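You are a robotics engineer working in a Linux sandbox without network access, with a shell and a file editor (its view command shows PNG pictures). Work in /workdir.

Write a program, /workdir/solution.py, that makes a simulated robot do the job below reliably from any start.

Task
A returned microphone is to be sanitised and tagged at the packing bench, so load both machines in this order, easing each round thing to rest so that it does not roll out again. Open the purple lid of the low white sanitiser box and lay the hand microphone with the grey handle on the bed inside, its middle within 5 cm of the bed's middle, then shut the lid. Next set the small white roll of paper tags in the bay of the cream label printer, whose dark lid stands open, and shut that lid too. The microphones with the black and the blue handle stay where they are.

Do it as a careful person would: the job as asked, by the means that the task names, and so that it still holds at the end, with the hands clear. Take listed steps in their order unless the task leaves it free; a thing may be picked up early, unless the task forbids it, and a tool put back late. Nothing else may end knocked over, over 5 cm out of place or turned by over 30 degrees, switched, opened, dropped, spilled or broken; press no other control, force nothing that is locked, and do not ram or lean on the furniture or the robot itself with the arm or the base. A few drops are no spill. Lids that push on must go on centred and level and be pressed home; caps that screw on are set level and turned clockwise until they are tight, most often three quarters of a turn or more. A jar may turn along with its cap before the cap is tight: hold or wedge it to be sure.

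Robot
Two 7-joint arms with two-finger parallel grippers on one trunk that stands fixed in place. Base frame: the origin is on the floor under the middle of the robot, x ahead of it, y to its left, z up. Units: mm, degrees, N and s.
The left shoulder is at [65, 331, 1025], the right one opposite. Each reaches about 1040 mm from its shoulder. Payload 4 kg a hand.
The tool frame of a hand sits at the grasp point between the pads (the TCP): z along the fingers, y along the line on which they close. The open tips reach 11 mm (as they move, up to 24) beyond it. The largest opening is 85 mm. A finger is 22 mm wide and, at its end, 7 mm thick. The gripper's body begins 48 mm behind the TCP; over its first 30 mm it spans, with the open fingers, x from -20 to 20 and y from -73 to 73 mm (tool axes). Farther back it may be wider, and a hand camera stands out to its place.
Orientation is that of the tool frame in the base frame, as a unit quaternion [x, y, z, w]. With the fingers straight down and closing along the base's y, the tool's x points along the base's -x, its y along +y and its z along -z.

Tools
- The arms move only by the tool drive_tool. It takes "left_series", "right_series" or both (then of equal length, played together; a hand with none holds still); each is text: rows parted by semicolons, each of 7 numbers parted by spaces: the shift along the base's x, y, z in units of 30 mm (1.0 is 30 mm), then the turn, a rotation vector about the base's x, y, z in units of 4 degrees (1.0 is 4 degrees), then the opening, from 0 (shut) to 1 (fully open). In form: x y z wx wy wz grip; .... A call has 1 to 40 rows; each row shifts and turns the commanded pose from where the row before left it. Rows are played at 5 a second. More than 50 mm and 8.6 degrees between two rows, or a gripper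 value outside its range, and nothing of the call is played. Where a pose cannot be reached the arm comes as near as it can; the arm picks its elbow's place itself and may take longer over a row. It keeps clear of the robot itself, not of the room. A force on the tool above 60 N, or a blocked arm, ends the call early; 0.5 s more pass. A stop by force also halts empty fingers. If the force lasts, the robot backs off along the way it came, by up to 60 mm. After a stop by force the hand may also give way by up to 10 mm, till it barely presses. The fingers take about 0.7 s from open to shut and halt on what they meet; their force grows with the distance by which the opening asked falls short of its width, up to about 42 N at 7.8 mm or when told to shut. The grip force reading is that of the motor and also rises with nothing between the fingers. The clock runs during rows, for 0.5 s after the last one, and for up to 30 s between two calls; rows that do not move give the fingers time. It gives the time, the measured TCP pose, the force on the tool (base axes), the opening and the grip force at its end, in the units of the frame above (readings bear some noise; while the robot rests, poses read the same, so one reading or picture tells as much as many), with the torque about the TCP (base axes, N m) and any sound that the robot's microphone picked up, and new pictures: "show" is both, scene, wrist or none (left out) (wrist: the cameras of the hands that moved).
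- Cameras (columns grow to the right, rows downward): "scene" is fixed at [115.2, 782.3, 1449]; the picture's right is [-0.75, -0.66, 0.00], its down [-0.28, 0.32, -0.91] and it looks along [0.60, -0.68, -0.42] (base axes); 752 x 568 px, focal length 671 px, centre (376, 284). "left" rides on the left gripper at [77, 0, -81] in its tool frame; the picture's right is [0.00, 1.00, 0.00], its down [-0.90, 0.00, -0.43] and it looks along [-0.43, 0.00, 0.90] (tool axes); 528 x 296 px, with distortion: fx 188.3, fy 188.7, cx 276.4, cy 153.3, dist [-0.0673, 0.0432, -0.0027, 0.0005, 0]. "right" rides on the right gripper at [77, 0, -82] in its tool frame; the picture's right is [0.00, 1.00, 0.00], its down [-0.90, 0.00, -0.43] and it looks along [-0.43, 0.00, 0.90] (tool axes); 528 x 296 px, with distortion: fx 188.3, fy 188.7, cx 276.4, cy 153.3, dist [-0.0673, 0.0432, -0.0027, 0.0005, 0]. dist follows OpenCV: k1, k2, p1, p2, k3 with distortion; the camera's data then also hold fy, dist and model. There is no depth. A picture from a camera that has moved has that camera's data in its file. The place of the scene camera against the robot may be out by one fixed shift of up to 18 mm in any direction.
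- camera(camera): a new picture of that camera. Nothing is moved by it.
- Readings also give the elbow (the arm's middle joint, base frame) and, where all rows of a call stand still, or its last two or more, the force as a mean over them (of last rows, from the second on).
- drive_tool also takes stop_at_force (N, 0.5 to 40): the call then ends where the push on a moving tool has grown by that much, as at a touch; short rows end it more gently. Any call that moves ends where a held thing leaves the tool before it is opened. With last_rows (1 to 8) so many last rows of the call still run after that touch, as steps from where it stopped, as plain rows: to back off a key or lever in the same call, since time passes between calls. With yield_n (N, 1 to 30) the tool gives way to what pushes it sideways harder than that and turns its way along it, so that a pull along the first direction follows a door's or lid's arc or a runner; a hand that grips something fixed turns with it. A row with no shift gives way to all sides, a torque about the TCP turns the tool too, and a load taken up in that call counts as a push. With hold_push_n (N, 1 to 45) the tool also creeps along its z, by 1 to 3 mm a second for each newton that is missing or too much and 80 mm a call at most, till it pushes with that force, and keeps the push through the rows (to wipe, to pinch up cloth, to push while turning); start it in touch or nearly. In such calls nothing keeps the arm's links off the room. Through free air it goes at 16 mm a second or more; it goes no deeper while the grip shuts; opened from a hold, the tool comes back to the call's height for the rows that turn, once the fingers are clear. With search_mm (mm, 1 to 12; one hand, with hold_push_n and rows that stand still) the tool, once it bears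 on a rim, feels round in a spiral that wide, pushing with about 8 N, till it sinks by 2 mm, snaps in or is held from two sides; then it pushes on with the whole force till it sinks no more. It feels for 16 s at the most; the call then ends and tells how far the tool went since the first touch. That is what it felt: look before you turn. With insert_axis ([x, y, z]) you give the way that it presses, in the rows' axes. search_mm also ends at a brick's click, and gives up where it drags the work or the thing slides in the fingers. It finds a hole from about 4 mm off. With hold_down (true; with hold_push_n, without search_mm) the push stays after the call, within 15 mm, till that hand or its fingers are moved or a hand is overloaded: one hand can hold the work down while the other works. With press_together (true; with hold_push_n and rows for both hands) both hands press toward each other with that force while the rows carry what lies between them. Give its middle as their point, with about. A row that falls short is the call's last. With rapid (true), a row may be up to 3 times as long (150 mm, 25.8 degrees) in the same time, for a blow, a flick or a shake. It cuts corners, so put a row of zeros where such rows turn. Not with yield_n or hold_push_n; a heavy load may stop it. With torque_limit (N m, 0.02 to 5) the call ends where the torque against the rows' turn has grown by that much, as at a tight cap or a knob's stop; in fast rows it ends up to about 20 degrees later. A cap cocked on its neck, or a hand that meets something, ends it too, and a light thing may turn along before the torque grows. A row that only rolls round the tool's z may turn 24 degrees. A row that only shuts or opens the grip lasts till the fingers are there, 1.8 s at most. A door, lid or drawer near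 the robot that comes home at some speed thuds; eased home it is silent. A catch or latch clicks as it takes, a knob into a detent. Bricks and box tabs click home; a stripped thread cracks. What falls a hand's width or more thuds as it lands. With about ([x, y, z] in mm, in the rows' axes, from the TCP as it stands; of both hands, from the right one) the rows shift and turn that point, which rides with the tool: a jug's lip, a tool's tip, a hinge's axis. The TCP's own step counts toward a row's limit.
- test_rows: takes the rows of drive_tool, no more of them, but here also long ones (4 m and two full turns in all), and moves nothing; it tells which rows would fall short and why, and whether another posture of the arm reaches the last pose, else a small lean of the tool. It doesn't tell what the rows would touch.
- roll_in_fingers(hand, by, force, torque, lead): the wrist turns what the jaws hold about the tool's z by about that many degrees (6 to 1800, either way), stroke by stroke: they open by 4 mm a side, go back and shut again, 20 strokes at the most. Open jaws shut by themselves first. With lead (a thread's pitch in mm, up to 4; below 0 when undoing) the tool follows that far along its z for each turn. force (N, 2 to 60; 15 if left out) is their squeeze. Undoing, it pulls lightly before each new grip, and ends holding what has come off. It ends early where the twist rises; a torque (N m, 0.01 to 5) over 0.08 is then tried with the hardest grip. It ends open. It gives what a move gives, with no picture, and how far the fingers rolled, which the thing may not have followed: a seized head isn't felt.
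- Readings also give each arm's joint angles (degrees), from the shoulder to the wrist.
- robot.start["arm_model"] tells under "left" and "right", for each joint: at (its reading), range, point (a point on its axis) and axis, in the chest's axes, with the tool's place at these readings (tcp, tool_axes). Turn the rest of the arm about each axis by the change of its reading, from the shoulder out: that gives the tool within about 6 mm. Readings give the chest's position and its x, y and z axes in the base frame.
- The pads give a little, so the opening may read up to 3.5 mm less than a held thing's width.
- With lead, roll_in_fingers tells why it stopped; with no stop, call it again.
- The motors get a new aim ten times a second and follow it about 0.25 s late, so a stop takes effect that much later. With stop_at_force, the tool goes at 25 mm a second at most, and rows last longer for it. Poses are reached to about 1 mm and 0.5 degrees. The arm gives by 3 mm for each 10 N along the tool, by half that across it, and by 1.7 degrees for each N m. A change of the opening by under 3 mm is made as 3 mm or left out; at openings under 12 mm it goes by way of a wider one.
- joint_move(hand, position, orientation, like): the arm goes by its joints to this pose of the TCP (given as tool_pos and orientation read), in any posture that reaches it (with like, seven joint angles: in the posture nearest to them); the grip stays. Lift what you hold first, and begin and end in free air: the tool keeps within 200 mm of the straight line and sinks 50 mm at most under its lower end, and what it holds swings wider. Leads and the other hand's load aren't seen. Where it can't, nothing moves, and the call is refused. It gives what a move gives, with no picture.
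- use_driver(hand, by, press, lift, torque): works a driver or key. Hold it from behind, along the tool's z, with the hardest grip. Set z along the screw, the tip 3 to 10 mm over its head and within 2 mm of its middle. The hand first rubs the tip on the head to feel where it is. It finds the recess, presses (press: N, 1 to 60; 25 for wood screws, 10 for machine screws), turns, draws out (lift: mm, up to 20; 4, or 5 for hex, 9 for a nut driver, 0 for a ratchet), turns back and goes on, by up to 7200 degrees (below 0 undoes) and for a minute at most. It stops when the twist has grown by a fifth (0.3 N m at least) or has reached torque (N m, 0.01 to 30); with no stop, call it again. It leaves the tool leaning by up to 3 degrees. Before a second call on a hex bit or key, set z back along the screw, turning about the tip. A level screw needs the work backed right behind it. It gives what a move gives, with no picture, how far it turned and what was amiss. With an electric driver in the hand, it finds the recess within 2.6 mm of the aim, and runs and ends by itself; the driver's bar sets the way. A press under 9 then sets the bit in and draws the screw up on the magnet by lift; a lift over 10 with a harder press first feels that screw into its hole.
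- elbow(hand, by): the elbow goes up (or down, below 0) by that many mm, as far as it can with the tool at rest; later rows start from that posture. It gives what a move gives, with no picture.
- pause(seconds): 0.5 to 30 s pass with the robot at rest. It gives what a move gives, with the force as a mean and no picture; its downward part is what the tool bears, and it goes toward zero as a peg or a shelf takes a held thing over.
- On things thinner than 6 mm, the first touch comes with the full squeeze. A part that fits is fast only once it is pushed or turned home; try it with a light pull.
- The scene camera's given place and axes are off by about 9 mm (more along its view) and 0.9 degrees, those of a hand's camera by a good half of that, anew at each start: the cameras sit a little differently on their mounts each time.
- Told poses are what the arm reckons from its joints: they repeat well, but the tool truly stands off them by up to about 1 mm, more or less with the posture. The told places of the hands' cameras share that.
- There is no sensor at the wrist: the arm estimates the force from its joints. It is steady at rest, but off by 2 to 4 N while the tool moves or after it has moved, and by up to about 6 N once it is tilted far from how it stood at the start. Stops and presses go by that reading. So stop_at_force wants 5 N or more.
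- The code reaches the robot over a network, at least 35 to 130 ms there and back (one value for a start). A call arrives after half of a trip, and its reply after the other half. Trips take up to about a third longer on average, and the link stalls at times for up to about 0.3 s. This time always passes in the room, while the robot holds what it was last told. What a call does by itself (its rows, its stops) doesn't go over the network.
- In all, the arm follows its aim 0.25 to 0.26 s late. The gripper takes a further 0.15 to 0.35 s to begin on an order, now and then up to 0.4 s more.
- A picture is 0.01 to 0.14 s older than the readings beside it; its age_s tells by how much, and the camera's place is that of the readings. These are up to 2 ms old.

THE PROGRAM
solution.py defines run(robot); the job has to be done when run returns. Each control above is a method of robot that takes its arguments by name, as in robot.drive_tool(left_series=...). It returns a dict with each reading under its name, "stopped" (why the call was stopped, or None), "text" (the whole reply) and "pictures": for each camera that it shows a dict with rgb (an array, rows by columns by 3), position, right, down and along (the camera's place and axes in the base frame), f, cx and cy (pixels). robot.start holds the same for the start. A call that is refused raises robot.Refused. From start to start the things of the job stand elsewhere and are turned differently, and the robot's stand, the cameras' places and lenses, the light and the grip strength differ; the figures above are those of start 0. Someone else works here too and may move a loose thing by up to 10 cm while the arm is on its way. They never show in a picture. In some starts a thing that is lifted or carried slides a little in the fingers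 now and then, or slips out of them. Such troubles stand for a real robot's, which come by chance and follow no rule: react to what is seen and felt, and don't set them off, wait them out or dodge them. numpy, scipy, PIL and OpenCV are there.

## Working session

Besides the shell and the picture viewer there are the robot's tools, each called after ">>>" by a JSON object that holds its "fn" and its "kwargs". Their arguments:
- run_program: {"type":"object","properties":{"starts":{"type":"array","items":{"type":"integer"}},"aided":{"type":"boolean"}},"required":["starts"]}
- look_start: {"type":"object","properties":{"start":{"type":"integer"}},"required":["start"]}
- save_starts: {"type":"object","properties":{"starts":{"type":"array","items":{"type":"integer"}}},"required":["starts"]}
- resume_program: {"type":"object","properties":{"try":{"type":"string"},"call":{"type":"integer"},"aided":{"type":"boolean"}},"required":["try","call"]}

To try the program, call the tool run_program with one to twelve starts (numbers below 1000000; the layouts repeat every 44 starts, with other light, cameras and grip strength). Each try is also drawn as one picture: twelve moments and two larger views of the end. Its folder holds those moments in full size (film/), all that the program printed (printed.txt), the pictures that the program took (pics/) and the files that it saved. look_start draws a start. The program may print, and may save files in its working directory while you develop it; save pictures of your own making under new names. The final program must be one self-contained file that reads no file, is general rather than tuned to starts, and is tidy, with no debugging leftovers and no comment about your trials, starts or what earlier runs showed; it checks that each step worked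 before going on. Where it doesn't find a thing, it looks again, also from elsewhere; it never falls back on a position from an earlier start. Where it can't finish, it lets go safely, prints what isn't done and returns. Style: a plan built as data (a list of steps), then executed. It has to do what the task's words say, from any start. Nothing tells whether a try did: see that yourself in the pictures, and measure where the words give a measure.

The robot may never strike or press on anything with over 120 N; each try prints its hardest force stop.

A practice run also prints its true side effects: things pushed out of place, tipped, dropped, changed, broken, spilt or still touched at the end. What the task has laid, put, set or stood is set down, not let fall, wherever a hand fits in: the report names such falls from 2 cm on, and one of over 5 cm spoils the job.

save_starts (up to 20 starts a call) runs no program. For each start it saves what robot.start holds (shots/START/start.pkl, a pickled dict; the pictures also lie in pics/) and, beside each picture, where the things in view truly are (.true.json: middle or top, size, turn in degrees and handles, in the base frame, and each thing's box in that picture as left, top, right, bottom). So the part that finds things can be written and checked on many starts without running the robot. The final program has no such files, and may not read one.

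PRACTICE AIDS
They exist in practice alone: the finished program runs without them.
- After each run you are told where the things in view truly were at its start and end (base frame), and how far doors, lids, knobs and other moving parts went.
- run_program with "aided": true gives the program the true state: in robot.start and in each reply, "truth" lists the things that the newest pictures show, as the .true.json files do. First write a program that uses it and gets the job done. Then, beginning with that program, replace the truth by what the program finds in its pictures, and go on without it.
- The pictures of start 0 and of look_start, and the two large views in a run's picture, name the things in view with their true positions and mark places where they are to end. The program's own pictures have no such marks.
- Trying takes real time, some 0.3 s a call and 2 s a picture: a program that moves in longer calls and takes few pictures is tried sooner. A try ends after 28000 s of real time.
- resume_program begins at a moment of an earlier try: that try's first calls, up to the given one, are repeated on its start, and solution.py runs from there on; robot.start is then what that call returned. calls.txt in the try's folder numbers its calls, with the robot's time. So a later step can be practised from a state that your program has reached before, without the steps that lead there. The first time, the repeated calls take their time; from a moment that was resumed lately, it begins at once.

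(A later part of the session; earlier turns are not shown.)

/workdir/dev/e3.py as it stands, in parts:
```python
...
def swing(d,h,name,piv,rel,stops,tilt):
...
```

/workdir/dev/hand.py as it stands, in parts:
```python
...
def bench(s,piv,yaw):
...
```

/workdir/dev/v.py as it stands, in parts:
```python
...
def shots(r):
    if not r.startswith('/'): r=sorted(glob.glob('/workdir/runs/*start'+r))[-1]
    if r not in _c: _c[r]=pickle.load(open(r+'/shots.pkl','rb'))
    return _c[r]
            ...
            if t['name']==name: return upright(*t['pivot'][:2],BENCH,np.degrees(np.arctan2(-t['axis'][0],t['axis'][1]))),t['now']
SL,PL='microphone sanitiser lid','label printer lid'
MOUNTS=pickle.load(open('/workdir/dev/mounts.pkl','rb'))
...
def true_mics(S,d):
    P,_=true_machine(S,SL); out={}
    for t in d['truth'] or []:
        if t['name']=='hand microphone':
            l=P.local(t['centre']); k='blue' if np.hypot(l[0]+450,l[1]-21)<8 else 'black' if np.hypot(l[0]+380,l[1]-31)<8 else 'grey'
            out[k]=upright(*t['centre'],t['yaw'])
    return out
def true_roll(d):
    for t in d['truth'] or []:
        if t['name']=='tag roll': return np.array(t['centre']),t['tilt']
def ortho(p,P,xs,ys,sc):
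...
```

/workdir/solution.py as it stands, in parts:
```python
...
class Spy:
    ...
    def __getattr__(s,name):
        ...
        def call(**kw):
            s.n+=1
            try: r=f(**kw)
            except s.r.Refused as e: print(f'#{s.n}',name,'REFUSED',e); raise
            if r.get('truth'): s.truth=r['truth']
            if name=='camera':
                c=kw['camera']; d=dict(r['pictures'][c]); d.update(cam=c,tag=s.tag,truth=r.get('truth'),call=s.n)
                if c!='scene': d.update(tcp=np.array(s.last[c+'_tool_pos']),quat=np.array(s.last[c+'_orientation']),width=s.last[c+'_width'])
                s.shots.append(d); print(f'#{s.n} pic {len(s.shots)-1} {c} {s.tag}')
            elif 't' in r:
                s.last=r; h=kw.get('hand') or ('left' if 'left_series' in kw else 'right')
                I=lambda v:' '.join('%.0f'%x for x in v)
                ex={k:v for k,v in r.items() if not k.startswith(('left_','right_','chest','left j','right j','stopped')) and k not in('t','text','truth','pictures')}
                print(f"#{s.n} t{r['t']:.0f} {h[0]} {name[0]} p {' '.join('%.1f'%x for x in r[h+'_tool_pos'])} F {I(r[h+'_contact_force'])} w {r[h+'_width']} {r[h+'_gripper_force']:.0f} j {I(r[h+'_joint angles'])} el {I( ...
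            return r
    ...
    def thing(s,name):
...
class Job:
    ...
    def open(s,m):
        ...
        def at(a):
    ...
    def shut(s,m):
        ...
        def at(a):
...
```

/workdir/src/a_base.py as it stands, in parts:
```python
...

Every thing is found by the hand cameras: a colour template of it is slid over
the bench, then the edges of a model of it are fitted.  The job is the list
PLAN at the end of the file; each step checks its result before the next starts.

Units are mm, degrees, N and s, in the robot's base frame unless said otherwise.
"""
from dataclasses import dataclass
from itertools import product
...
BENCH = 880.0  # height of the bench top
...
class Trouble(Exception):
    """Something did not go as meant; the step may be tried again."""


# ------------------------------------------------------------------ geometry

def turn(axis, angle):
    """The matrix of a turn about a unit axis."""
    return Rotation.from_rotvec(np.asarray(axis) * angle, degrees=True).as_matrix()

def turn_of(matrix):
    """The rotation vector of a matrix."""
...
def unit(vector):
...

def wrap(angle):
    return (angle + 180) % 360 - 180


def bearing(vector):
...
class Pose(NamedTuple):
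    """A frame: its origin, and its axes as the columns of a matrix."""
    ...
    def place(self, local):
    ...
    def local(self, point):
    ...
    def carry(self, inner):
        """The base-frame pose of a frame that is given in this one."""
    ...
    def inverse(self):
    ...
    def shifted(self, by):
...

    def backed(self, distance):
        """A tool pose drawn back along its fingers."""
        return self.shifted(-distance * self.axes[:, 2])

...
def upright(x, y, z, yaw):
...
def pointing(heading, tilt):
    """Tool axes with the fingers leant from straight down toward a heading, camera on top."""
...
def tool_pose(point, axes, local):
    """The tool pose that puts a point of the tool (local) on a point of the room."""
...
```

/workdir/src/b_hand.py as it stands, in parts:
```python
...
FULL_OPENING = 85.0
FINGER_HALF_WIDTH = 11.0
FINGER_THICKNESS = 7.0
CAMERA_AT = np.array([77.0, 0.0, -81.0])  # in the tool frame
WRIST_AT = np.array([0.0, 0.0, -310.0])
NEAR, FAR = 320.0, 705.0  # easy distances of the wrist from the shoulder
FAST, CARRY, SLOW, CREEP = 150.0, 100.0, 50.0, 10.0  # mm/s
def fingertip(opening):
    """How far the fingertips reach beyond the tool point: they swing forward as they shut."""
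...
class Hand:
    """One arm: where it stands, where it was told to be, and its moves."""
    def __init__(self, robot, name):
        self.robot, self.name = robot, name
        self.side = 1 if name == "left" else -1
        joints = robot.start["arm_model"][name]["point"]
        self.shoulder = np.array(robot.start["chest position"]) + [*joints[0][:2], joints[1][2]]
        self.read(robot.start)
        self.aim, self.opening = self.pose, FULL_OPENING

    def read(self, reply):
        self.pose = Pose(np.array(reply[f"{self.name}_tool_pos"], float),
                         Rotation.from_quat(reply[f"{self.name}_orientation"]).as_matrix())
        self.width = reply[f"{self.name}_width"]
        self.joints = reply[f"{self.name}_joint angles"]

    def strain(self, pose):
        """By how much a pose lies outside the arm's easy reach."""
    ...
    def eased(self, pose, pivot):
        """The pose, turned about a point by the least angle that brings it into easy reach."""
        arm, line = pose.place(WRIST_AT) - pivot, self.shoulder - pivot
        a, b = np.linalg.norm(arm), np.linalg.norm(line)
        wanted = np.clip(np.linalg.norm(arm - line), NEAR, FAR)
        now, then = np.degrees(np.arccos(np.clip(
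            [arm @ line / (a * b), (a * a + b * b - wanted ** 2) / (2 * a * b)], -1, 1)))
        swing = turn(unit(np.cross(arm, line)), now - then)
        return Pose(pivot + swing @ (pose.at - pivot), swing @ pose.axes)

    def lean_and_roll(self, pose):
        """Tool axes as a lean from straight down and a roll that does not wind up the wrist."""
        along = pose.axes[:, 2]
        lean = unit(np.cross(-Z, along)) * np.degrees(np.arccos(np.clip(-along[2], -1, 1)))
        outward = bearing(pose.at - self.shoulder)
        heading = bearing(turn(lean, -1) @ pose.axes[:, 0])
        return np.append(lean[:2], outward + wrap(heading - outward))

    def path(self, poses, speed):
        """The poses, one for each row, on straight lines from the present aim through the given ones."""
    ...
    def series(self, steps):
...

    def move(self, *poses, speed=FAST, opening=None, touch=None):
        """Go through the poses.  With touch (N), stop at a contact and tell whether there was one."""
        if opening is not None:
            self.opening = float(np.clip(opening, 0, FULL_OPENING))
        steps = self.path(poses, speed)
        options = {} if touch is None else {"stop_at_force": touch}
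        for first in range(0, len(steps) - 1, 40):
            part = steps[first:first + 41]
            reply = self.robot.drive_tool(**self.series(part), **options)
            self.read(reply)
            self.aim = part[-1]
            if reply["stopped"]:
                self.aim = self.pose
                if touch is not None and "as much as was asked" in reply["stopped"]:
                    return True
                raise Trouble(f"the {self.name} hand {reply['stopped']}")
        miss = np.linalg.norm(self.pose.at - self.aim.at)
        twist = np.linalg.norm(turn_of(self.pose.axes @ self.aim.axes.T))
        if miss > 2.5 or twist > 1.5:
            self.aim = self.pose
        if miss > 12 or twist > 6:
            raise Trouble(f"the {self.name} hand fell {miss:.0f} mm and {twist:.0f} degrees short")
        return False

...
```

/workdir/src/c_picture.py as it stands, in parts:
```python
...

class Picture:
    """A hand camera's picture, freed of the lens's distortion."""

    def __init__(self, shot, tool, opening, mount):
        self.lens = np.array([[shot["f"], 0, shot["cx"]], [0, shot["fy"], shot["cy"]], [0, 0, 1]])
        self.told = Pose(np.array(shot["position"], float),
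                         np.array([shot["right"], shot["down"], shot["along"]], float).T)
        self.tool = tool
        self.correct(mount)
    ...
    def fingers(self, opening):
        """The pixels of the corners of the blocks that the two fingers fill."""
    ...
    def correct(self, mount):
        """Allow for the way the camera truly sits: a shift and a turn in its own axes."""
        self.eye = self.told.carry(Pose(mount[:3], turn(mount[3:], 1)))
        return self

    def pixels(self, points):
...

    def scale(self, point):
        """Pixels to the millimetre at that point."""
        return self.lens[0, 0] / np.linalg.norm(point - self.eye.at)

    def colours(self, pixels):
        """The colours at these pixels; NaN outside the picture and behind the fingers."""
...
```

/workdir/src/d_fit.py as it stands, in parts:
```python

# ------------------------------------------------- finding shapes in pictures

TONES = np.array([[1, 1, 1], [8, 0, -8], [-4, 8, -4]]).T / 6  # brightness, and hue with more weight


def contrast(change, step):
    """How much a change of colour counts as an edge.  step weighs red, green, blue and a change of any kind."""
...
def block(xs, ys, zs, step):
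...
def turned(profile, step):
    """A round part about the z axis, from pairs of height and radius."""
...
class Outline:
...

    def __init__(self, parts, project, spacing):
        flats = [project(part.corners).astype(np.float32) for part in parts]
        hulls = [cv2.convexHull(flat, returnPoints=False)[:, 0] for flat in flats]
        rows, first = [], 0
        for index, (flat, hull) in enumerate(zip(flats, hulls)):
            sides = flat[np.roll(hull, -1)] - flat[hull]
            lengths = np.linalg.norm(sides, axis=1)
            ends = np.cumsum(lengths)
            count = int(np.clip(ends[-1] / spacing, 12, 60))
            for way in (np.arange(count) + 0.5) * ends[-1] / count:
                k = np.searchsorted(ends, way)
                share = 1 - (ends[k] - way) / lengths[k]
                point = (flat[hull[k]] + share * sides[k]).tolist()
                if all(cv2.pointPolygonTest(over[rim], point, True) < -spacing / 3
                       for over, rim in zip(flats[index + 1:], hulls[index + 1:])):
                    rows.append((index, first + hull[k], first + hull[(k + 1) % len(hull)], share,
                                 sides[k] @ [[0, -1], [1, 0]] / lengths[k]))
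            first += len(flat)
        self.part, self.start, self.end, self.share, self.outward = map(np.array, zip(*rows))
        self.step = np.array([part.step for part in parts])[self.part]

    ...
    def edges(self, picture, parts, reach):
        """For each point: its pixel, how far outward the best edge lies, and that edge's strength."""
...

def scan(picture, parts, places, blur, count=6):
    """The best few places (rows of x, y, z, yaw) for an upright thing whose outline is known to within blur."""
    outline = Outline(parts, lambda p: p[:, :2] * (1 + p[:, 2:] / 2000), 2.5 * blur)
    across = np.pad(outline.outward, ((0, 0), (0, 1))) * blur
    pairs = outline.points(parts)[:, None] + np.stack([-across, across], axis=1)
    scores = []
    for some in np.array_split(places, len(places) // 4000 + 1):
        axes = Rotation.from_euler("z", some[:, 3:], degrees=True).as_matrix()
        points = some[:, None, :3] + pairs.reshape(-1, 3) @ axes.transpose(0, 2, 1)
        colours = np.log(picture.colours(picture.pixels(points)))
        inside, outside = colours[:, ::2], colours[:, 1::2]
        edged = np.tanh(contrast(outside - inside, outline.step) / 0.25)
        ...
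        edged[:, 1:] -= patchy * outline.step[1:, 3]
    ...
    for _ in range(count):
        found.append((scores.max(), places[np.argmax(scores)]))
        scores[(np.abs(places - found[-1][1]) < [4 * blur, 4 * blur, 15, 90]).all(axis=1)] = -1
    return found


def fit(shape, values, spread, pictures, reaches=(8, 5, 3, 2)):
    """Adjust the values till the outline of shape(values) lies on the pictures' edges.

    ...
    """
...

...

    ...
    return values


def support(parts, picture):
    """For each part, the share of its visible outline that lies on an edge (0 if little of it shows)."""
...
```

View /workdir/dev/m.png

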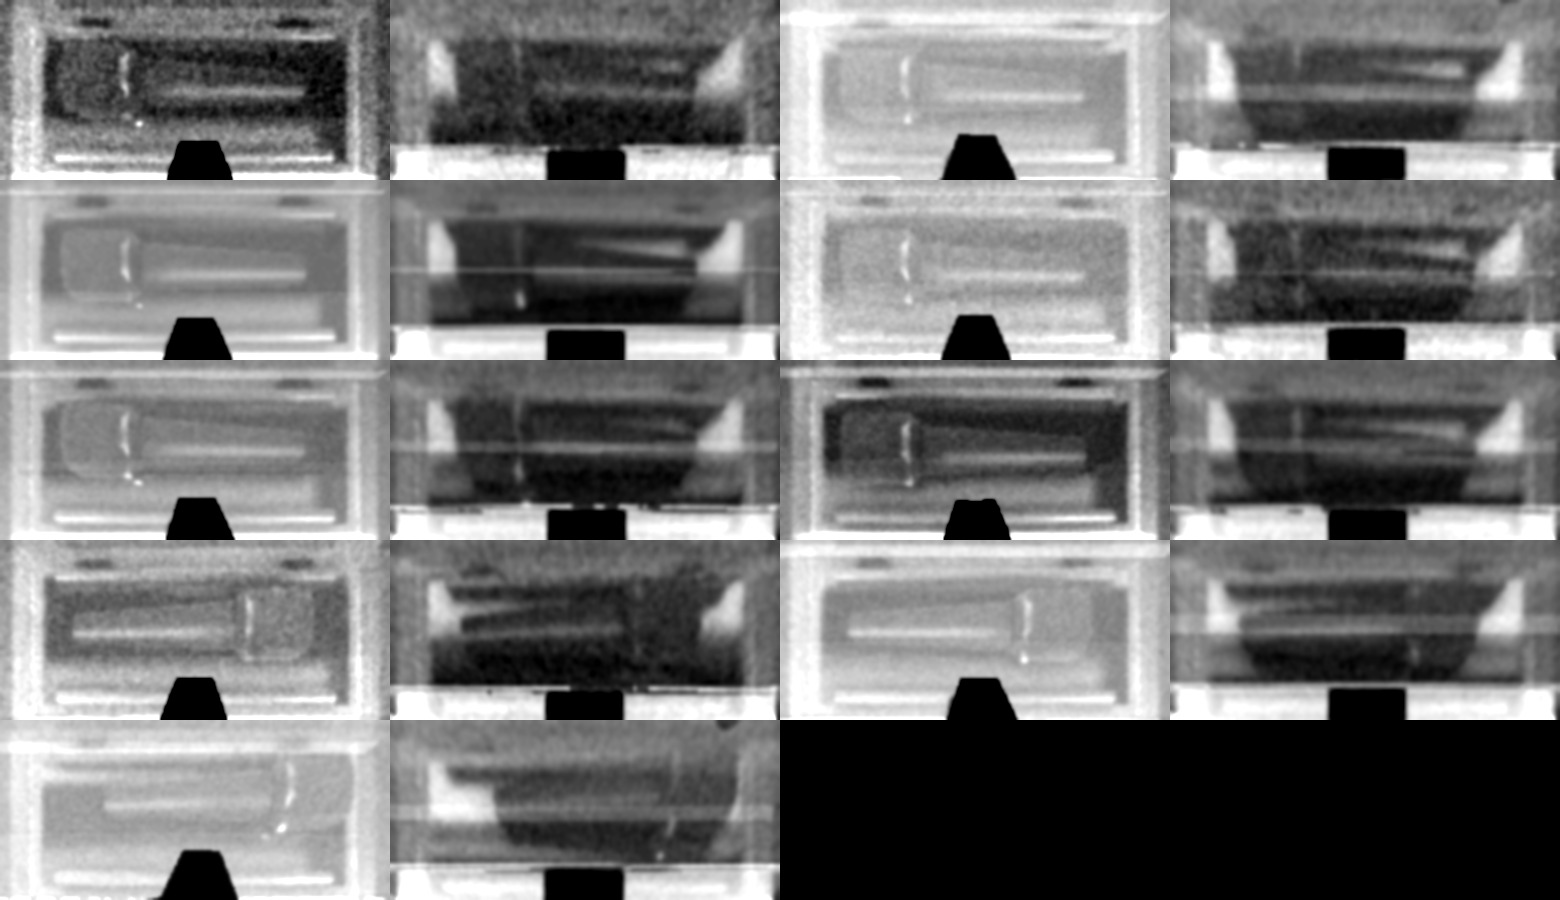

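```bash
cd /workdir; cp -r src src_old; python - <<'E'
import re
def sub(path,a,b,n=1):
    s=open(path).read(); assert s.count(a)>=1,(path,a); open(path,'w').write(s.replace(a,b,n))
A='src/a_base.py'
sub(A,'''Every thing is found by the hand cameras: a colour template of it is slid over
the bench, then the edges of a model of it are fitted.  The job is the list
PLAN at the end of the file; each step checks its result before the next starts.
''','''Everything is found by the hand cameras: the outline of a model is slid over the
bench, then fitted to the picture's edges.  The job is the list PLAN at the end of
the file; each step looks first, acts, and checks its result before the next starts.
''')
sub(A,'from dataclasses','from contextlib import suppress\nfrom dataclasses')
sub(A,'''tried again."""

''','''tried again."""


class Slip(Trouble):
    """What the fingers held has left them."""

''')
sub(A,'''def wrap(angle):''','''def swing(start, end):
    """The rotation vector of the least turn from one unit vector to another."""
    return unit(np.cross(start, end)) * np.degrees(np.arccos(np.clip(start @ end, -1, 1)))


def wrap(angle):''')
B='src/b_hand.py'
sub(B,'''NEAR, FAR =''','''HAND_CORNERS = np.array([(x, side * y, z) for side in (1, -1) for xs, y, z in [
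    ((-20, 20), 66, -48), ((-53, 97), 25, -70), ((-53, 97), 25, -105), ((-45, 45), 45, -150)] for x in xs])
NEAR, FAR =''')
sub(B,'''self.pose, FULL_OPENING
''','''self.pose, FULL_OPENING
        self.mount = np.zeros(6)  # how the camera sits off its told place
        self.taken_at = None  # the pose in which a held thing was taken up
''')
sub(B,'''        self.joints = reply[f"{self.name}_joint angles"]
''','')
sub(B,'''        swing = turn(unit(np.cross(arm, line)), now - then)
        return Pose(pivot + swing @ (pose.at - pivot), swing @ pose.axes)''','''        change = turn(unit(np.cross(arm, line)), now - then)
        return Pose(pivot + change @ (pose.at - pivot), change @ pose.axes)''')
sub(B,'''        along = pose.axes[:, 2]
        lean = unit(np.cross(-Z, along)) * np.degrees(np.arccos(np.clip(-along[2], -1, 1)))
''','''        lean = swing(-Z, pose.axes[:, 2])
''')
s=open(B).read()
i=s.index('    def move(self'); 
s=s[:i]+'''    def call(self, control, **arguments):
        """Use a control of the robot; tell whether it ended at a touch that was asked for."""
        try:
            reply = control(**arguments)
        except self.robot.Refused as refusal:
            raise Trouble(f"the {self.name} arm refused a move: {refusal}") from refusal
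        self.read(reply)
        stopped = reply["stopped"]
        if not stopped:
            return False
        self.aim = self.pose
        if "as much as was asked" in stopped:
            return True
        if "left the tool" in stopped:
            self.taken_at = None
            raise Slip(f"it slipped out of the {self.name} hand")
        raise Trouble(f"the {self.name} arm {stopped}")

    def move(self, *poses, speed=FAST, opening=None, touch=None):
        """Go through the poses.  With touch (N), stop at a contact and tell whether there was one."""
        if opening is not None:
            self.opening = float(np.clip(opening, 0, FULL_OPENING))
        steps = self.path(poses, speed)
        options = {} if touch is None else {"stop_at_force": touch}
        for first in range(0, len(steps) - 1, 40):
            part = steps[first:first + 41]
            if self.call(self.robot.drive_tool, **self.series(part), **options):
                return True
            self.aim = part[-1]
        miss = np.linalg.norm(self.pose.at - self.aim.at)
        twist = np.linalg.norm(turn_of(self.pose.axes @ self.aim.axes.T))
        if miss > 2.5 or twist > 1.5:
            self.aim = self.pose
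        if miss > 12 or twist > 6:
            raise Trouble(f"the {self.name} hand fell {miss:.0f} mm and {twist:.0f} degrees short")
        return False

    def grip(self, opening):
        self.move(self.aim, opening=opening)

    def let_go(self):
        """Open a little and back off along the fingers."""
        self.taken_at = None
        self.grip(self.width + 10)
        self.move(self.aim.backed(50), speed=SLOW)

    def rest(self, outward=0.0):
        """Stand high and near the trunk, elbow up and wrist unwound, looking out over the bench."""
        heading = self.side * outward
        out = turn(Z, heading) @ [360, -80 * self.side, 0]
        pose = Pose(self.shoulder * [1, 1, 0] + out + (BENCH + 320) * Z, pointing(heading, 55))
        if np.linalg.norm(self.pose.at[:2]) > 500:  # over the bench only straight paths are safe
            self.move(pose, opening=FULL_OPENING)
        like = [-self.side * float(bearing(pose.place(WRIST_AT) - self.shoulder)), 0, 0, 100, 0, 45, 0]
        self.call(self.robot.joint_move, hand=self.name, position=pose.at.tolist(), like=like,
                  orientation=Rotation.from_matrix(pose.axes).as_quat().tolist())
        self.aim = self.pose

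    def withdraw(self):
        """After a trouble: set a held thing back where it was taken up, let go and come to rest."""
        if self.taken_at is not None:
            with suppress(Trouble):
                clear = self.aim.shifted(15 * Z)
                self.move(clear, self.taken_at.at_height(clear.at[2]), speed=SLOW)
            with suppress(Trouble):
                self.move(self.aim.at_height(BENCH), speed=CREEP, touch=6)
        if self.pose.at[2] < BENCH + 250:
            with suppress(Trouble):
                self.let_go()
        self.rest()

    def picture(self):
        shot = self.robot.camera(camera=self.name)["pictures"][self.name]
        return Picture(shot, self.pose, self.width, self.mount)

    def look_at(self, target, distance, heading, tilt):
        """A picture with the target in its middle, from that distance."""
        sight = turn(Y, -25.5) @ Z
        pose = tool_pose(target, pointing(heading, tilt), CAMERA_AT + distance * sight)
        self.move(self.eased(pose, target), opening=FULL_OPENING)
        return self.picture()
'''
open(B,'w').write(s)
sub(A,'''    def backed(self''','''    def at_height(self, z):
        return self.shifted((z - self.at[2]) * Z)

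    def backed(self''')
C='src/c_picture.py'
sub(C,'''turn(mount[3:], 1)))
        return self
''','''turn(mount[3:], 1)))
''')
sub(C,'''    def scale(self''','''    def shows(self, points):
        pixels = self.pixels(points)
        return ((pixels > 0) & (pixels < self.rgb.shape[1::-1])).all(axis=-1)

    def scale(self''')
s=open(C).read()
s+='''
    def tones(self, points):
        """Brightness and hues at those of the points that can be seen."""
        tones = np.log(self.colours(self.pixels(np.asarray(points))))  @ TONES
        return tones[~np.isnan(tones[:, 0])]
'''.replace('))  @',')) @')
s=s.replace('''class Picture:''','''TONES = np.array([[1, 1, 1], [8, 0, -8], [-4, 8, -4]]).T / 6  # from red, green, blue to brightness and two hues


class Picture:''')
open(C,'w').write(s)
D='src/d_fit.py'
sub(D,'''TONES = np.array([[1, 1, 1], [8, 0, -8], [-4, 8, -4]]).T / 6  # brightness, and hue with more weight


''','')
sub(D,'''    scores = []
''','''    places, scores = places[picture.shows(places[:, :3])], []
''')
sub(D,'blur, count=6)','blur, count)')
sub(D,'found.append((scores.max(), places[np.argmax(scores)]))','found.append(places[np.argmax(scores)])')
sub(D,'places - found[-1][1]','places - found[-1]')
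sub(D,'reaches=(8, 5, 3, 2)','reaches')
E
cat > src/e_models.py <<'E'


# -------------------------------------------------------- models of the things

DARK = (0.6, 0.6, 0.6, 0.0)
PALE = (0.0, -0.4, -0.9, 0.0)
PURPLE = (0.55, 0.8, 0.0, 0.0)
GREEN = (0.8, 0.25, 0.55, 0.0)
GREY = (0.55, 0.0, -0.55, 1.0)
BROWN = (0.0, 0.5, 0.9, 0.0)


def grid(frame, xs, ys, heights, yaws, step):
    """Rows of x, y, z and yaw over a patch that is given in a level frame."""
    rows = np.array(np.meshgrid(np.arange(*xs, step), np.arange(*ys, step), heights, yaws), float).reshape(4, -1).T
    return np.column_stack([frame.place(rows[:, :3]), rows[:, 3] + frame.yaw])


@dataclass(frozen=True, eq=False)
class Thing:
    """A loose round thing.  Its frame is at its middle, and level when it lies flat."""
    name: str
    parts: list
    mask: list  # the parts by which it is first looked for
    rest: float  # height of its middle over what it lies on
    axis: np.ndarray  # about which it is round
    yaws: range  # the ways in which it can lie that look different
    wobble: tuple  # how far it may be turned about its own axes from a first guess
    width: float  # between the pads
    grips: list  # pairs of a cost and a tool pose in its frame
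    spins: range  # turns of a grip about its axis
    is_wanted: Callable  # tells it from its like, given a picture and a pose

    def fitted(self, picture, guess, spread):
        def posed(values):
            return guess.carry(Pose(values[:3], turn(values[3:], 1)))

        def shape(values):
            pose = posed(values)
            return [part.posed(pose) for part in self.parts]

        reach = np.clip(spread[0] * picture.scale(guess.at), 4, 20).round()
        values = fit(shape, np.zeros(6), np.array(spread, float), [picture], (reach, reach // 2 + 2, 3, 2))
        return support(shape(values), picture), posed(values)

    def settle(self, picture, guess, floors):
        """The support for the best pose near a guess, and that pose: flat on one of the floors if that fits."""
        shares, pose = self.fitted(picture, guess, (8, 8, 8, *self.wobble))
        for height in BENCH + self.rest + np.array(floors):
            if abs(pose.at[2] - height) < 12:
                level = upright(*pose.at[:2], height, pose.yaw)
                flat = self.fitted(picture, level, (6, 6, 0.01, 0.01, 0.01, self.wobble[2]))
                if flat[0].mean() > shares.mean() - 0.1:
                    return flat
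        return shares, pose

    def sight(self, picture, frame, xs, ys, floors):
        """Its pose if it lies in that patch, at about the height of one of the floors; else None."""
        places = grid(frame, xs, ys, np.add(floors, self.rest), self.yaws, 6)
        found = [self.settle(picture, upright(*row), floors) for row in scan(picture, self.mask, places, 6, 16)]
        found = [(shares.mean(), pose) for shares, pose in found
                 if shares.mean() > 0.6 and self.is_wanted(picture, pose)]
        return max(found, key=lambda entry: entry[0])[1] if found else None

    def follow(self, picture, guess, floors):
        """Its pose in a close view, where part of it may be hidden; None if it is not near the guess."""
        shares, pose = self.settle(picture, guess, floors)
        return pose if shares.max() > 0.6 and np.linalg.norm(pose.at - guess.at) < 25 else None


def has_grey_handle(picture, pose):
    """The grey handle is nearly as light as the head and of much the same hue."""
    handle, head = (picture.tones(pose.place(list(product(np.linspace(*span, 6), ys, [z]))))
                    for span, ys, z in [((-60, 20), range(-6, 7, 3), 8), ((46, 66), range(-10, 11, 5), 17)])
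    if min(len(handle), len(head)) < 10:
        return False
    change = handle - np.median(head, axis=0)
    return np.quantile(change[:, 0], 0.2) > -0.32 and -0.22 < np.median(change[:, 1]) < -0.02


def microphone_grips():
    """Across the handle, best next to the head and with the fingertips well past its axis."""
    for heading, lean, back, depth in product((180, 0), range(0, 41, 8), (0, 20, 40), (15, 13, 11, 9, 6)):
        slant = np.radians(lean)
        along = 26 - back - FINGER_HALF_WIDTH / np.cos(slant) - 16 * np.tan(slant)
        cost = 15 - depth + back / 4 + (heading == 0)
        yield cost, tool_pose(along * X, pointing(heading, lean), (fingertip(31) - depth) * Z)


def roll_grips():
    """Across the roll, with the fingertips high enough to clear the rim of the bay."""
    for tilt in range(20, 51, 3):
        slant = np.radians(tilt)
        depth = (13 - FINGER_HALF_WIDTH * np.sin(slant)) / np.cos(slant)
        yield 0, tool_pose(7 * Z, pointing(0, tilt), (fingertip(62) - depth) * Z)


LYING = Pose(np.zeros(3), turn(Y, 86.2))  # the microphone rests on its head and its tail
HANDLE = turned([(-77.2, 10.1), (31, 15.7)], GREY).posed(LYING)
HEAD = turned([(30, 17.4), (38, 22.6), (70.8, 22.6), (76.7, 16)], GREY).posed(LYING)
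MICROPHONE = Thing(
    "grey microphone", parts=[HANDLE, HEAD], mask=[HANDLE, HEAD],
    rest=22, axis=X, yaws=range(0, 360, 10), wobble=(0.01, 4, 8),
    width=31, grips=list(microphone_grips()), spins=range(-36, 37, 4), is_wanted=has_grey_handle)

FACE = turned([(15, 30.6)], GREY)
CORE = [turned([(15, 11.9)], BROWN), turned([(15, 8.9)], -np.array(BROWN))]
ROLL = Thing(
    "tag roll", parts=[FACE, *CORE], mask=[FACE],
    rest=15, axis=Z, yaws=range(1), wobble=(5, 5, 0.01),
    width=61.5, grips=list(roll_grips()), spins=range(0, 360, 10), is_wanted=lambda picture, pose: True)


@dataclass(frozen=True, eq=False)
class Machine:
    """A box with a hinged lid.  Its frame lies on the bench under the hinge, x away from its front."""
    name: str
    body: list  # the deck and what is on it
    lid: list  # shell and tab, about the hinge
    hinge: float  # height of the hinge
    depth: float  # of the lid, from the hinge to its front face
    height: float  # of the lid
    found_at: float  # the lid's angle before the job
    load: Thing
    seat: np.ndarray  # middle of the place where the load rests
    seatings: tuple  # the yaws at which the load may lie there
    leeway: tuple  # how far it may lie off the seat, in mm and in degrees

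    def lid_frame(self, pose, angle):
        return pose.carry(Pose(self.hinge * Z, turn(Y, angle)))

    def shape(self, values):
        """Its parts, given x, y, yaw and the lid's angle."""
        pose = upright(*values[:2], BENCH, values[2])
        frame = self.lid_frame(pose, values[3])
        return [part.posed(pose) for part in self.body] + [part.posed(frame) for part in self.lid]

    def spot(self, picture, places, angle):
        """The support for the likeliest of the places, and x, y, yaw and the lid's angle there."""
        found = []
        mask = [part.posed(upright(0, 0, -BENCH, 0)) for part in self.shape([0, 0, 0, angle])]
        for x, y, _, yaw in scan(picture, mask, places, 8, 4):
            values = fit(self.shape, [x, y, yaw, angle], [10, 10, 5, 2], [picture], (5, 3, 2))
            found.append((support(self.shape(values), picture).mean(), values))
        return max(found, key=lambda entry: entry[0])

    def measure(self, picture, values):
        """Refine a known place and find the lid's angle afresh; with the support for deck and lid."""
        found = []
        for angle in range(0, 101, 10):
            trial = fit(self.shape, [*values[:3], angle], [3, 3, 1, 8], [picture], (10, 6, 3, 2))
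            shares = support(self.shape(trial), picture)
            found.append((min(np.median(shares[:-2]), shares[-2]), trial))
        return max(found, key=lambda entry: entry[0])


SANITISER = Machine(
    "sanitiser",
    body=[block((-209.5, 8.5), (-138.5, 138.5), (37.7, 39), PALE),
          block((-189.7, -169), (12.4, 67), (40, 42), DARK),  # display
          block((-183, -163), (-82.5, -57), (40, 43.7), PURPLE),  # start key
          block((-190, -159.5), (99.5, 118.5), (40, 44.5), DARK)],  # power switch
    lid=[block((-119.5, -1), (-123.7, 123.7), (-1.8, 59.4), PURPLE),
         block((-140, -120), (-21.5, 21.5), (57, 59.2), DARK)],
    hinge=44, depth=120, height=60, found_at=0,
    load=MICROPHONE, seat=np.array([-60.0, 0, 40]), seatings=(90, -90), leeway=(28, 15))

PRINTER = Machine(
    "printer",
    body=[block((-209.7, 7.5), (-78.8, 78.8), (57.8, 58.5), PALE),
          block((-153.7, -135), (-30, 30), (60, 60.5), DARK),  # display
          block((-187, -169), (-34, -6), (60, 62.8), GREEN),  # print key
          block((-184.3, -154.3), (44.5, 64.5), (60, 62.5), DARK),  # power switch
          block((-89.3, -10), (-39.6, 39.6), (60, 66.3), DARK)],  # bay
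    lid=[block((-98.8, -1.3), (-54.1, 54.1), (-2, 40.3), DARK),
         block((-118.3, -99.8), (-21.4, 21.4), (35.3, 40.5), DARK)],
    hinge=64, depth=100, height=41, found_at=100,
    load=ROLL, seat=np.array([-50.0, 0, 62]), seatings=(0,), leeway=(7, 6))
E
cat > src/f_job.py <<'E'


# ------------------------------------------------------- the work at a machine

class View(NamedTuple):
    """A way to look at a point on a machine's middle line."""
    ahead: float  # x of the point in the machine's frame
    distance: float
    heading: float
    tilt: float


FRONT_VIEWS = [View(-105, 265, 0, 50), View(-105, 290, 15, 40)]
SIDE_VIEWS = [View(-135, 245, 70, 25), View(-135, 245, -70, 25)]
DECK_VIEWS = [View(-110, 240, 0, 30), FRONT_VIEWS[0], *SIDE_VIEWS]
BENCH_VIEWS = [View(-400, 300, 0, 25), View(-350, 270, 50, 25), View(-350, 270, -50, 25)]
OPEN, HALF_SHUT, SHUT = 97.0, 50.0, 2.5  # lid angles


class Station:
    """A machine as it was last seen, and the hand that works at it."""

    def __init__(self, machine, hands):
        self.machine, self.thing, self.hands = machine, machine.load, hands
        self.floors = (0, machine.seat[2])
        self.hand = self.pose = self.angle = None

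    def note(self, values):
        self.pose, self.angle = upright(*values[:2], BENCH, values[2]), min(values[3], 100)

    def picture(self, view):
        target = self.pose.place([view.ahead, 0, 55])
        return self.hand.look_at(target, view.distance, self.pose.yaw + view.heading, view.tilt)

    # ---- finding the machine

    def survey(self):
        """The machine's rough place, from the hands at rest; they turn outward if they do not see it."""
        places = grid(upright(0, 0, BENCH, 0), (-300, 1300), (-1300, 1300), [0], range(-48, 49, 8), 12)
        places = places[np.abs(np.hypot(*places.T[:2]) - 950) < 300]
        places[:, 3] += bearing(places.T)
        for outward in (0, 45, 20, 70):
            found = []
            for hand in self.hands:
                hand.rest(outward)
                found.append(self.machine.spot(hand.picture(), places, self.machine.found_at))
            share, values = max(found, key=lambda entry: entry[0])
            if share > 0.6:
                return values
        raise Trouble(f"the {self.machine.name} is nowhere in view")

    def respot(self, picture):
        """Look for the machine afresh, all round the place where it was seen."""
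        places = grid(self.pose, (-120, 121), (-120, 121), [0], range(-24, 25, 6), 10)
        return self.machine.spot(picture, places, self.angle)[1]

    def locate(self):
        """Find the machine, then fix its place and the camera's mount from three sides."""
        self.note(self.survey())
        seat = self.pose.place(self.machine.seat)
        self.hand = min(self.hands, key=lambda hand: np.linalg.norm(seat - hand.shoulder))
        pictures = [self.picture(FRONT_VIEWS[0])]
        values = self.respot(pictures[0])
        self.note(values)
        pictures += [self.picture(view) for view in SIDE_VIEWS]

        def shape(trial):
            for picture in pictures:
                picture.correct(trial[4:])
            return self.machine.shape(trial)

        values = fit(shape, [*values, *self.hand.mount], [10, 10, 3, 3, 3, 3, 6, 0.3, 0.3, 0.3],
                     pictures, (14, 10, 6, 4, 3, 2))
        if min(support(shape(values), picture).mean() for picture in pictures) < 0.5:
            raise Trouble(f"the views of the {self.machine.name} do not agree")
        self.note(values)
        self.hand.mount = values[4:]

    def look(self):
        """See where the machine stands now and how far its lid is open."""
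        for view in FRONT_VIEWS:
            picture = self.picture(view)
            share, values = self.machine.measure(picture, [*self.pose.at[:2], self.pose.yaw])
            if share < 0.6:
                share, values = self.machine.measure(picture, self.respot(picture))
            if share >= 0.6:
                return self.note(values)
        raise Trouble(f"the {self.machine.name} and its lid cannot be made out")

    # ---- the lid

    def at_lid(self, angle, out, up, tilt, local):
        """The tool pose that puts a point of the tool on a point given from the lid's upper front edge."""
        machine = self.machine
        point = machine.lid_frame(self.pose, angle).place([-machine.depth - out, 0, machine.height + up])
        return self.hand.eased(tool_pose(point, pointing(self.pose.yaw, tilt), local), point)

    def open_lid(self):
        """Raise the lid with the shut fingertips under its tab."""
        self.look()
        if self.angle > OPEN - 7:
            return
        arc = [self.at_lid(angle, 15.5, -13, 50, (fingertip(0) - 5) * Z)
               for angle in np.linspace(self.angle - 9, OPEN, 27)]
        self.hand.move(arc[0].backed(50), opening=0)
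        self.hand.move(*arc, speed=SLOW, touch=12)
        self.hand.move(self.hand.aim.backed(70), speed=CARRY)
        self.look()
        if self.angle < OPEN - 7:
            raise Trouble(f"the lid stands at {self.angle:.0f} degrees")

    def pull_lid(self):
        """Pinch the tab by its edges and draw the lid half way down."""
        arc = [self.at_lid(angle, 15, -3, 45, (fingertip(44) - 10) * Z)
               for angle in np.linspace(self.angle, HALF_SHUT, 13)]
        self.hand.move(arc[0].backed(45), opening=62)
        if not self.hand.move(arc[0], speed=SLOW, touch=10):
            self.hand.grip(40)
            with suppress(Slip):  # the tab turns between the pads and may slide out on the way
                self.hand.move(*arc[1:], speed=SLOW)
            self.hand.grip(62)
        self.hand.move(self.hand.aim.backed(50), speed=CARRY)

    def push_lid(self):
        """Ease the lid home with the shut fingertips on its top."""
        tip = np.array([-FINGER_HALF_WIDTH, 0, fingertip(0)])
        arc = [self.at_lid(angle, -5, 0, 35, tip) for angle in (*np.linspace(self.angle + 12, 8, 12), 2, -4)]
        self.hand.move(arc[0].shifted(30 * Z), arc[0], speed=CARRY, opening=0)
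        if not self.hand.move(*arc[1:-2], speed=SLOW, touch=10):
            self.hand.move(*arc[-2:], speed=CREEP, touch=10)
        self.hand.move(self.hand.aim.backed(50), speed=CARRY)

    def shut_lid(self):
        self.look()
        for _ in range(4):
            if self.angle > HALF_SHUT + 8:
                self.pull_lid()
            else:
                self.push_lid()
            self.look()
            if self.angle < SHUT:
                return
        raise Trouble(f"the lid stands at {self.angle:.0f} degrees")

    # ---- the load

    def seats(self):
        """The poses in which the load may rest in the machine."""
        middle = self.machine.seat + self.thing.rest * Z
        return [self.pose.carry(upright(*middle, yaw)) for yaw in self.machine.seatings]

    def misfit(self, pose, goal):
        """The turn that brings the load's axis from one pose into line with another."""
        return swing(pose.axes @ self.thing.axis, goal.axes @ self.thing.axis)

    def is_seated(self, pose):
        distance, angle = self.machine.leeway
        return any(np.linalg.norm(pose.at - seat.at) < distance and np.linalg.norm(self.misfit(pose, seat)) < angle
                   for seat in self.seats())

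    def search(self, views):
        """The load's pose, and the picture that shows it."""
        for view in views:
            picture = self.picture(view)
            pose = self.thing.sight(picture, self.pose, (view.ahead - 150, view.ahead + 200), (-320, 321), self.floors)
            if pose is not None:
                return pose, picture
        raise Trouble(f"the {self.thing.name} is nowhere in view")

    def awkwardness(self, tool, lying):
        """A cost for holding the lying load with the tool so: for reach, the floor below and the open lid."""
        half = self.thing.width / 2 + FINGER_THICKNESS
        tips = tool.place(list(product((-FINGER_HALF_WIDTH, FINGER_HALF_WIDTH), (-half, half),
                                       [fingertip(self.thing.width)])))
        too_deep = lying.at[2] - self.thing.rest + 1.5 - tips[:, 2].min()
        corners = self.machine.lid_frame(self.pose, self.angle).local(tool.place(HAND_CORNERS))
        in_lid = corners[corners[:, 0] > -self.machine.depth - 50, 2].max(initial=-99) + 12
        winding = abs(wrap(tool.yaw - bearing(tool.at - self.hand.shoulder)))
        lean = np.degrees(np.arccos(min(-tool.axes[2, 2], 1)))
        return (0.6 * self.hand.strain(tool) + 10 * max(too_deep, 0) + 2 * max(in_lid, 0)
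                + 0.02 * winding + 0.2 * max(winding - 110, 0) + 0.1 * lean)

    def clutter(self, tool, lying, picture, wood):
        """A cost for fingers that come down on something other than bare bench."""
        ys = self.thing.width / 2 + np.array([12, 18, 26])
        spots = tool.place(list(product((-13, 0, 13), [*ys, *-ys], [fingertip(self.thing.width)])))
        spots[:, 2] = lying.at[2]
        return 3 * np.sum(np.linalg.norm(picture.tones(spots)[:, 1:] - wood[1:], axis=1) > 0.25)

    def choose_grip(self, lying, picture):
        """The easiest way to take the load up and set it down: the tool in its frame, the tool at the seat, the seat."""
        wood = np.median(picture.tones(grid(lying, (-150, 150), (-150, 150), [0], [0], 10)[:, :3]), axis=0)
        spins = [Pose(np.zeros(3), turn(self.thing.axis, angle)) for angle in self.thing.spins]
        seats, ways = self.seats(), []
        for cost, grip in self.thing.grips:
            holds = [spin.carry(grip) for spin in spins]
            takes = [(self.awkwardness(lying.carry(hold), lying)
                      + self.clutter(lying.carry(hold), lying, picture, wood), hold) for hold in holds]
            puts = [(self.awkwardness(seat.carry(hold), seat), seat.carry(hold), seat)
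                    for seat in seats for hold in holds]
            take, put = (min(options, key=lambda option: option[0]) for options in (takes, puts))
            ways.append((cost + take[0] + put[0], take[1], *put[1:]))
        return min(ways, key=lambda way: way[0])[1:]

    def follow(self, lying):
        """Where the load lies now, and whether it has stayed where it was."""
        seen = self.thing.follow(self.hand.picture(), lying, self.floors)
        if seen is None:
            raise Trouble(f"the {self.thing.name} is no longer where it was seen")
        return seen, np.linalg.norm(seen.at - lying.at) + np.linalg.norm(self.misfit(seen, lying)) / 2 < 5

    def take(self, lying, hold):
        """Come down round the load, looking on the way, and grip it.  Gives its pose."""
        hand, width = self.hand, self.thing.width
        hand.move(lying.carry(hold).backed(75).shifted(self.pose.axes @ [-50, 0, 50]))
        for _ in range(5):
            hand.move(lying.carry(hold).backed(75), speed=CARRY, opening=width + 19)
            lying, still = self.follow(lying)
            if not still:
                continue
            grasp = lying.carry(hold)
            hand.move(grasp.backed(50), grasp, speed=SLOW, touch=10)
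            if np.linalg.norm(hand.pose.at - grasp.at) > 6:
                raise Trouble("the fingers met something on the way down")
            lying, still = self.follow(lying)
            if still:
                hand.grip(width - 12)
                if not -6 < hand.width - width < 5:
                    raise Trouble(f"the fingers shut to {hand.width:.0f} mm")
                hand.taken_at = hand.pose
                return lying
            hand.move(hand.aim.backed(75), speed=SLOW)
        raise Trouble(f"the {self.thing.name} does not lie still")

    def put(self, lying, release, seat):
        """Carry the load over its seat, see how it sits in the fingers, and lower it till it rests."""
        hand = self.hand
        held = hand.pose.inverse().carry(lying)
        over = release.shifted(33 * Z)
        hand.move(hand.aim.shifted(max(seat.at[2] + 33 - lying.at[2], 30) * Z), speed=SLOW)
        hand.move(over.shifted(-60 * self.pose.axes[:, 0]), over, speed=CARRY)
        seen = self.thing.follow(hand.picture(), hand.pose.carry(held), ())
        if seen is not None:
            held = hand.pose.inverse().carry(seen)
        axes = turn(self.misfit(release.carry(held), seat), 1) @ release.axes
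        foot = tool_pose(seat.at, axes, held.place(-self.thing.rest * Z))  # it rolls back onto the side it lay on
        release = foot.at_height(tool_pose(seat.at, axes, held.at).at[2])
        hand.move(release.shifted(25 * Z), release.shifted(12 * Z), speed=SLOW, touch=10)
        hand.move(release.shifted(-10 * Z), speed=CREEP, touch=5)
        if hand.pose.at[2] > release.at[2] + 9:
            raise Trouble(f"the {self.thing.name} met something above its seat")
        hand.let_go()

    def load(self):
        """Bring the load from wherever it lies to its seat."""
        lying, picture = self.search(BENCH_VIEWS[:1] + DECK_VIEWS + BENCH_VIEWS[1:])
        if self.is_seated(lying):
            return
        hold, release, seat = self.choose_grip(lying, picture)
        self.put(self.take(lying, hold), release, seat)
        if not self.is_seated(self.search(DECK_VIEWS)[0]):
            raise Trouble(f"the {self.thing.name} does not lie in its seat")

    def leave(self):
        self.hand.rest()


# -------------------------------------------------------------------- the plan

class Step(NamedTuple):
    words: str
    machine: Machine
    action: Callable
    tries: int = 3
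    back: int = 0  # how many earlier steps are done again after a failure


PLAN = [
    Step("find the sanitiser", SANITISER, Station.locate),
    Step("open the sanitiser's lid", SANITISER, Station.open_lid),
    Step("lay the grey microphone on the bed", SANITISER, Station.load, tries=9),
    Step("shut the sanitiser's lid", SANITISER, Station.shut_lid, back=2),
    Step("draw the hand clear of the sanitiser", SANITISER, Station.leave),
    Step("find the printer", PRINTER, Station.locate),
    Step("see that the printer's lid is open", PRINTER, Station.open_lid),
    Step("set the tag roll in the bay", PRINTER, Station.load, tries=9),
    Step("shut the printer's lid", PRINTER, Station.shut_lid, back=2),
    Step("draw the hand clear of the printer", PRINTER, Station.leave),
]


def run(robot):
    hands = [Hand(robot, "left"), Hand(robot, "right")]
    stations = {machine: Station(machine, hands) for machine in (SANITISER, PRINTER)}
    tries_left = [step.tries for step in PLAN]
    index = 0
    while index < len(PLAN):
        step = PLAN[index]
        try:
            step.action(stations[step.machine])
        except Trouble as trouble:
            print(f"Could not {step.words}: {trouble}.")
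            for hand in hands:
                with suppress(Trouble):
                    hand.withdraw()
            tries_left[index] -= 1
            if not tries_left[index]:
                print("Not done: " + "; ".join(step.words for step in PLAN[index:]) + ".")
                return
            index -= step.back
        else:
            index += 1
    print("Both machines are loaded and shut.")
E
cat > dev/spy.py <<'E'


# ================= dev harness
import pickle, sys, time, traceback, inspect
np.set_printoptions(precision=1,suppress=True,linewidth=200)
I=lambda v:' '.join('%.0f'%x for x in v)
F=lambda v:' '.join('%.1f'%x for x in v)
G=lambda v:' '.join('%.2f'%x for x in v)
class Spy:
    def __init__(s, robot):
        s.r=robot; s.start=robot.start; s.Refused=robot.Refused; s.shots=[]; s.truth=robot.start.get('truth') or []; s.last=robot.start; s.n=0; s.hands={}
    def __getattr__(s,name):
        f=getattr(s.r,name)
        def call(**kw):
            s.n+=1; tag='.'.join([x.function for x in inspect.stack(0)[1:] if x.function not in('picture','look_at','move','call','<listcomp>','wrapped')][::-1][-3:]).replace('run.','').replace('real_','')
            tag=tag.split('<module>.')[-1]
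            try: r=f(**kw)
            except s.r.Refused as e: print(f'#{s.n}',name,'REFUSED',e); raise
            if name=='camera':
                s.truth=r.get('truth') or []
                c=kw['camera']; d=dict(r['pictures'][c]); d.update(cam=c,tag=tag,truth=r.get('truth'),call=s.n,machine=STATE.get('m'),mount=HANDS[c].mount.copy(),station=STATE.get('st') and (STATE['st'].pose and (STATE['st'].pose.at,STATE['st'].pose.yaw,STATE['st'].angle)))
                d.update(tcp=np.array(s.last[c+'_tool_pos']),quat=np.array(s.last[c+'_orientation']),width=s.last[c+'_width'])
                s.shots.append(d); print(f'#{s.n} pic {len(s.shots)-1} {c} {tag}')
            elif 't' in r:
                s.last=r; h=kw.get('hand') or ('left' if 'left_series' in kw else 'right')
                ex={k:v for k,v in r.items() if not k.startswith(('left_','right_','chest','left j','right j','stopped')) and k not in('t','text','truth','pictures')}
                print(f"#{s.n} t{r['t']:.0f} {h[0]}{name[0]} {tag} p {F(r[h+'_tool_pos'])} F {I(r[h+'_contact_force'])} w {r[h+'_width']} {r[h+'_gripper_force']:.0f} j {I(r[h+'_joint angles'])} el {I(r[h+'_elbow'])}",(r['stopped'] or '')[:75],ex or '')
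            return r
        return call
STATE={}; HANDS={}
def hook(cls,name,after):
    f=getattr(cls,name)
    def wrapped(self,*a,**k):
        t=time.process_time(); r=f(self,*a,**k); after(self,r,time.process_time()-t,*a); return r
    setattr(cls,name,wrapped)
def terr(thing,pose):
    ts=[t for t in STATE['spy'].truth if t['name']==('tag roll' if thing is ROLL else 'hand microphone')]
    if pose is None: return 'None true '+str([(t['centre'],t['yaw'],t['tilt']) for t in ts])
    s=f"at {F(pose.at)} yaw {pose.yaw:.0f} tilt {np.degrees(np.arccos(min(1,pose.axes[2,2]))):.0f}"
    if ts:
        t=min(ts,key=lambda t:np.linalg.norm(pose.at-t['centre'])); s+=f" ERR {F((pose.at-t['centre'])@turn(Z,pose.yaw))} yaw {wrap(pose.yaw-t['yaw']) if thing is not ROLL else 0:.0f} true tilt {t['tilt']}"
    return s
def merr(m,v):
    ts=[t for t in STATE['spy'].truth if t['name']==('microphone sanitiser lid' if m is SANITISER else 'label printer lid')]
    s=F(v[:4])
    if ts: t=ts[0]; s+=' ERR '+F(np.array(v[:4])-[*t['pivot'][:2],np.degrees(np.arctan2(-t['axis'][0],t['axis'][1])),t['now']])
    return s
hook(Hand,'__init__',lambda s,r,t,*a:HANDS.__setitem__(s.name,s))
hook(Machine,'spot',lambda s,r,t,*a:print(f'   spot {s.name} {r[0]:.2f} {merr(s,r[1])} cpu {t:.1f}'))
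hook(Machine,'measure',lambda s,r,t,*a:print(f'   measure {s.name} {r[0]:.2f} {merr(s,r[1])} cpu {t:.1f}'))
def _note(s,r,t,v):
    STATE['st']=s; STATE['m']=s.machine.name
    if len(v)>4: print('   calibrated',merr(s.machine,v),'mount',G(v[4:]))
hook(Station,'note',_note)
hook(Thing,'settle',lambda s,r,t,*a:STATE.setdefault('c',[]).append(r))
def tonesof(picture,pose):
    handle, head = (picture.tones(pose.place(list(product(np.linspace(*span, 6), ys, [z])))) for span, ys, z in [((-60, 20), range(-6, 7, 3), 8), ((46, 66), range(-10, 11, 5), 17)])
    if min(len(handle),len(head))<10: return 'hidden'
    c=handle-np.median(head,0); return f'q{np.quantile(c[:,0],.2):.2f} h{np.median(c[:,1]):.2f}'
def _sight(s,r,t,p,*a):
    c=sorted(STATE.pop('c'),key=lambda e:-e[0].mean()); seen=[]; txt=[]
    for sh,q in c:
        if all(np.linalg.norm(q.at-o.at)+abs(wrap(q.yaw-o.yaw))>15 for o in seen): seen.append(q); txt.append(f"{sh.mean():.2f}({I(q.at)})"+(tonesof(p,q) if s is MICROPHONE else ''))
    print(f'   sight {terr(s,r)} cpu {t:.1f} | '+' '.join(txt[:4]))
hook(Thing,'sight',_sight)
hook(Thing,'follow',lambda s,r,t,p,g,*a:print(f"   follow {G((c:=STATE.pop('c')[-1])[0])} moved {np.linalg.norm(c[1].at-g.at):.1f} {terr(s,r)}"))
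def _grip(s,r,t,lying,p):
    hold,rel,seat=r; g=lying.carry(hold); L=lambda q:np.degrees(np.arccos(min(1,-q.axes[2,2])))
    print(f'   grip hold {F(hold.at)} take lean {L(g):.0f} hd {wrap(g.yaw-s.pose.yaw):.0f} cost {s.awkwardness(g,lying):.1f} put lean {L(rel):.0f} hd {wrap(rel.yaw-s.pose.yaw):.0f} cost {s.awkwardness(rel,seat):.1f} cpu {t:.1f}')
hook(Station,'choose_grip',_grip)
real_run=run
def run(robot):
    out=sys.stdout; sys.stdout=f=open('log.txt','w'); r=STATE['spy']=Spy(robot)
    try: real_run(r)
    except Exception: traceback.print_exc(file=f); print('CRASH')
    finally:
        pickle.dump(r.shots,open('shots.pkl','wb')); f.close(); sys.stdout=out
        print(''.join(l[:170] for l in open('log.txt') if l.startswith(('Could','Not done','Both','CRASH'))))
E
cat > dev/build.sh <<'E'
cd /workdir; cat src/[a-f]_*.py > solution.py; [ "$1" = final ] || cat dev/spy.py >> solution.py; python -m py_compile solution.py; wc -l solution.py
E
sh dev/build.sh; sed -i 's/\[a-e\]_/[a-f]_/' dev/v.py; cat src/b_hand.py | sed -n 1,30p; grep -c . solution.py
```

```text
1023 solution.py


# --------------------------------------------------------------------- hands

FULL_OPENING = 85.0
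FINGER_HALF_WIDTH = 11.0
FINGER_THICKNESS = 7.0
CAMERA_AT = np.array([77.0, 0.0, -81.0])  # in the tool frame
WRIST_AT = np.array([0.0, 0.0, -310.0])
HAND_CORNERS = np.array([(x, side * y, z) for side in (1, -1) for xs, y, z in [
    ((-20, 20), 66, -48), ((-53, 97), 25, -70), ((-53, 97), 25, -105), ((-45, 45), 45, -150)] for x in xs])
NEAR, FAR = 320.0, 705.0  # easy distances of the wrist from the shoulder
FAST, CARRY, SLOW, CREEP = 150.0, 100.0, 50.0, 10.0  # mm/s


def fingertip(opening):
    """How far the fingertips reach beyond the tool point: they swing forward as they shut."""
    return np.sqrt(57.15 ** 2 - (opening / 2 - 4.9) ** 2) - 32.5


class Hand:
    """One arm: where it stands, where it was told to be, and its moves."""

    def __init__(self, robot, name):
        self.robot, self.name = robot, name
        self.side = 1 if name == "left" else -1
        joints = robot.start["arm_model"][name]["point"]
        self.shoulder = np.array(robot.start["chest position"]) + [*joints[0][:2], joints[1][2]]
        self.read(robot.start)
        self.aim, self.opening = self.pose, FULL_OPENING
851
```

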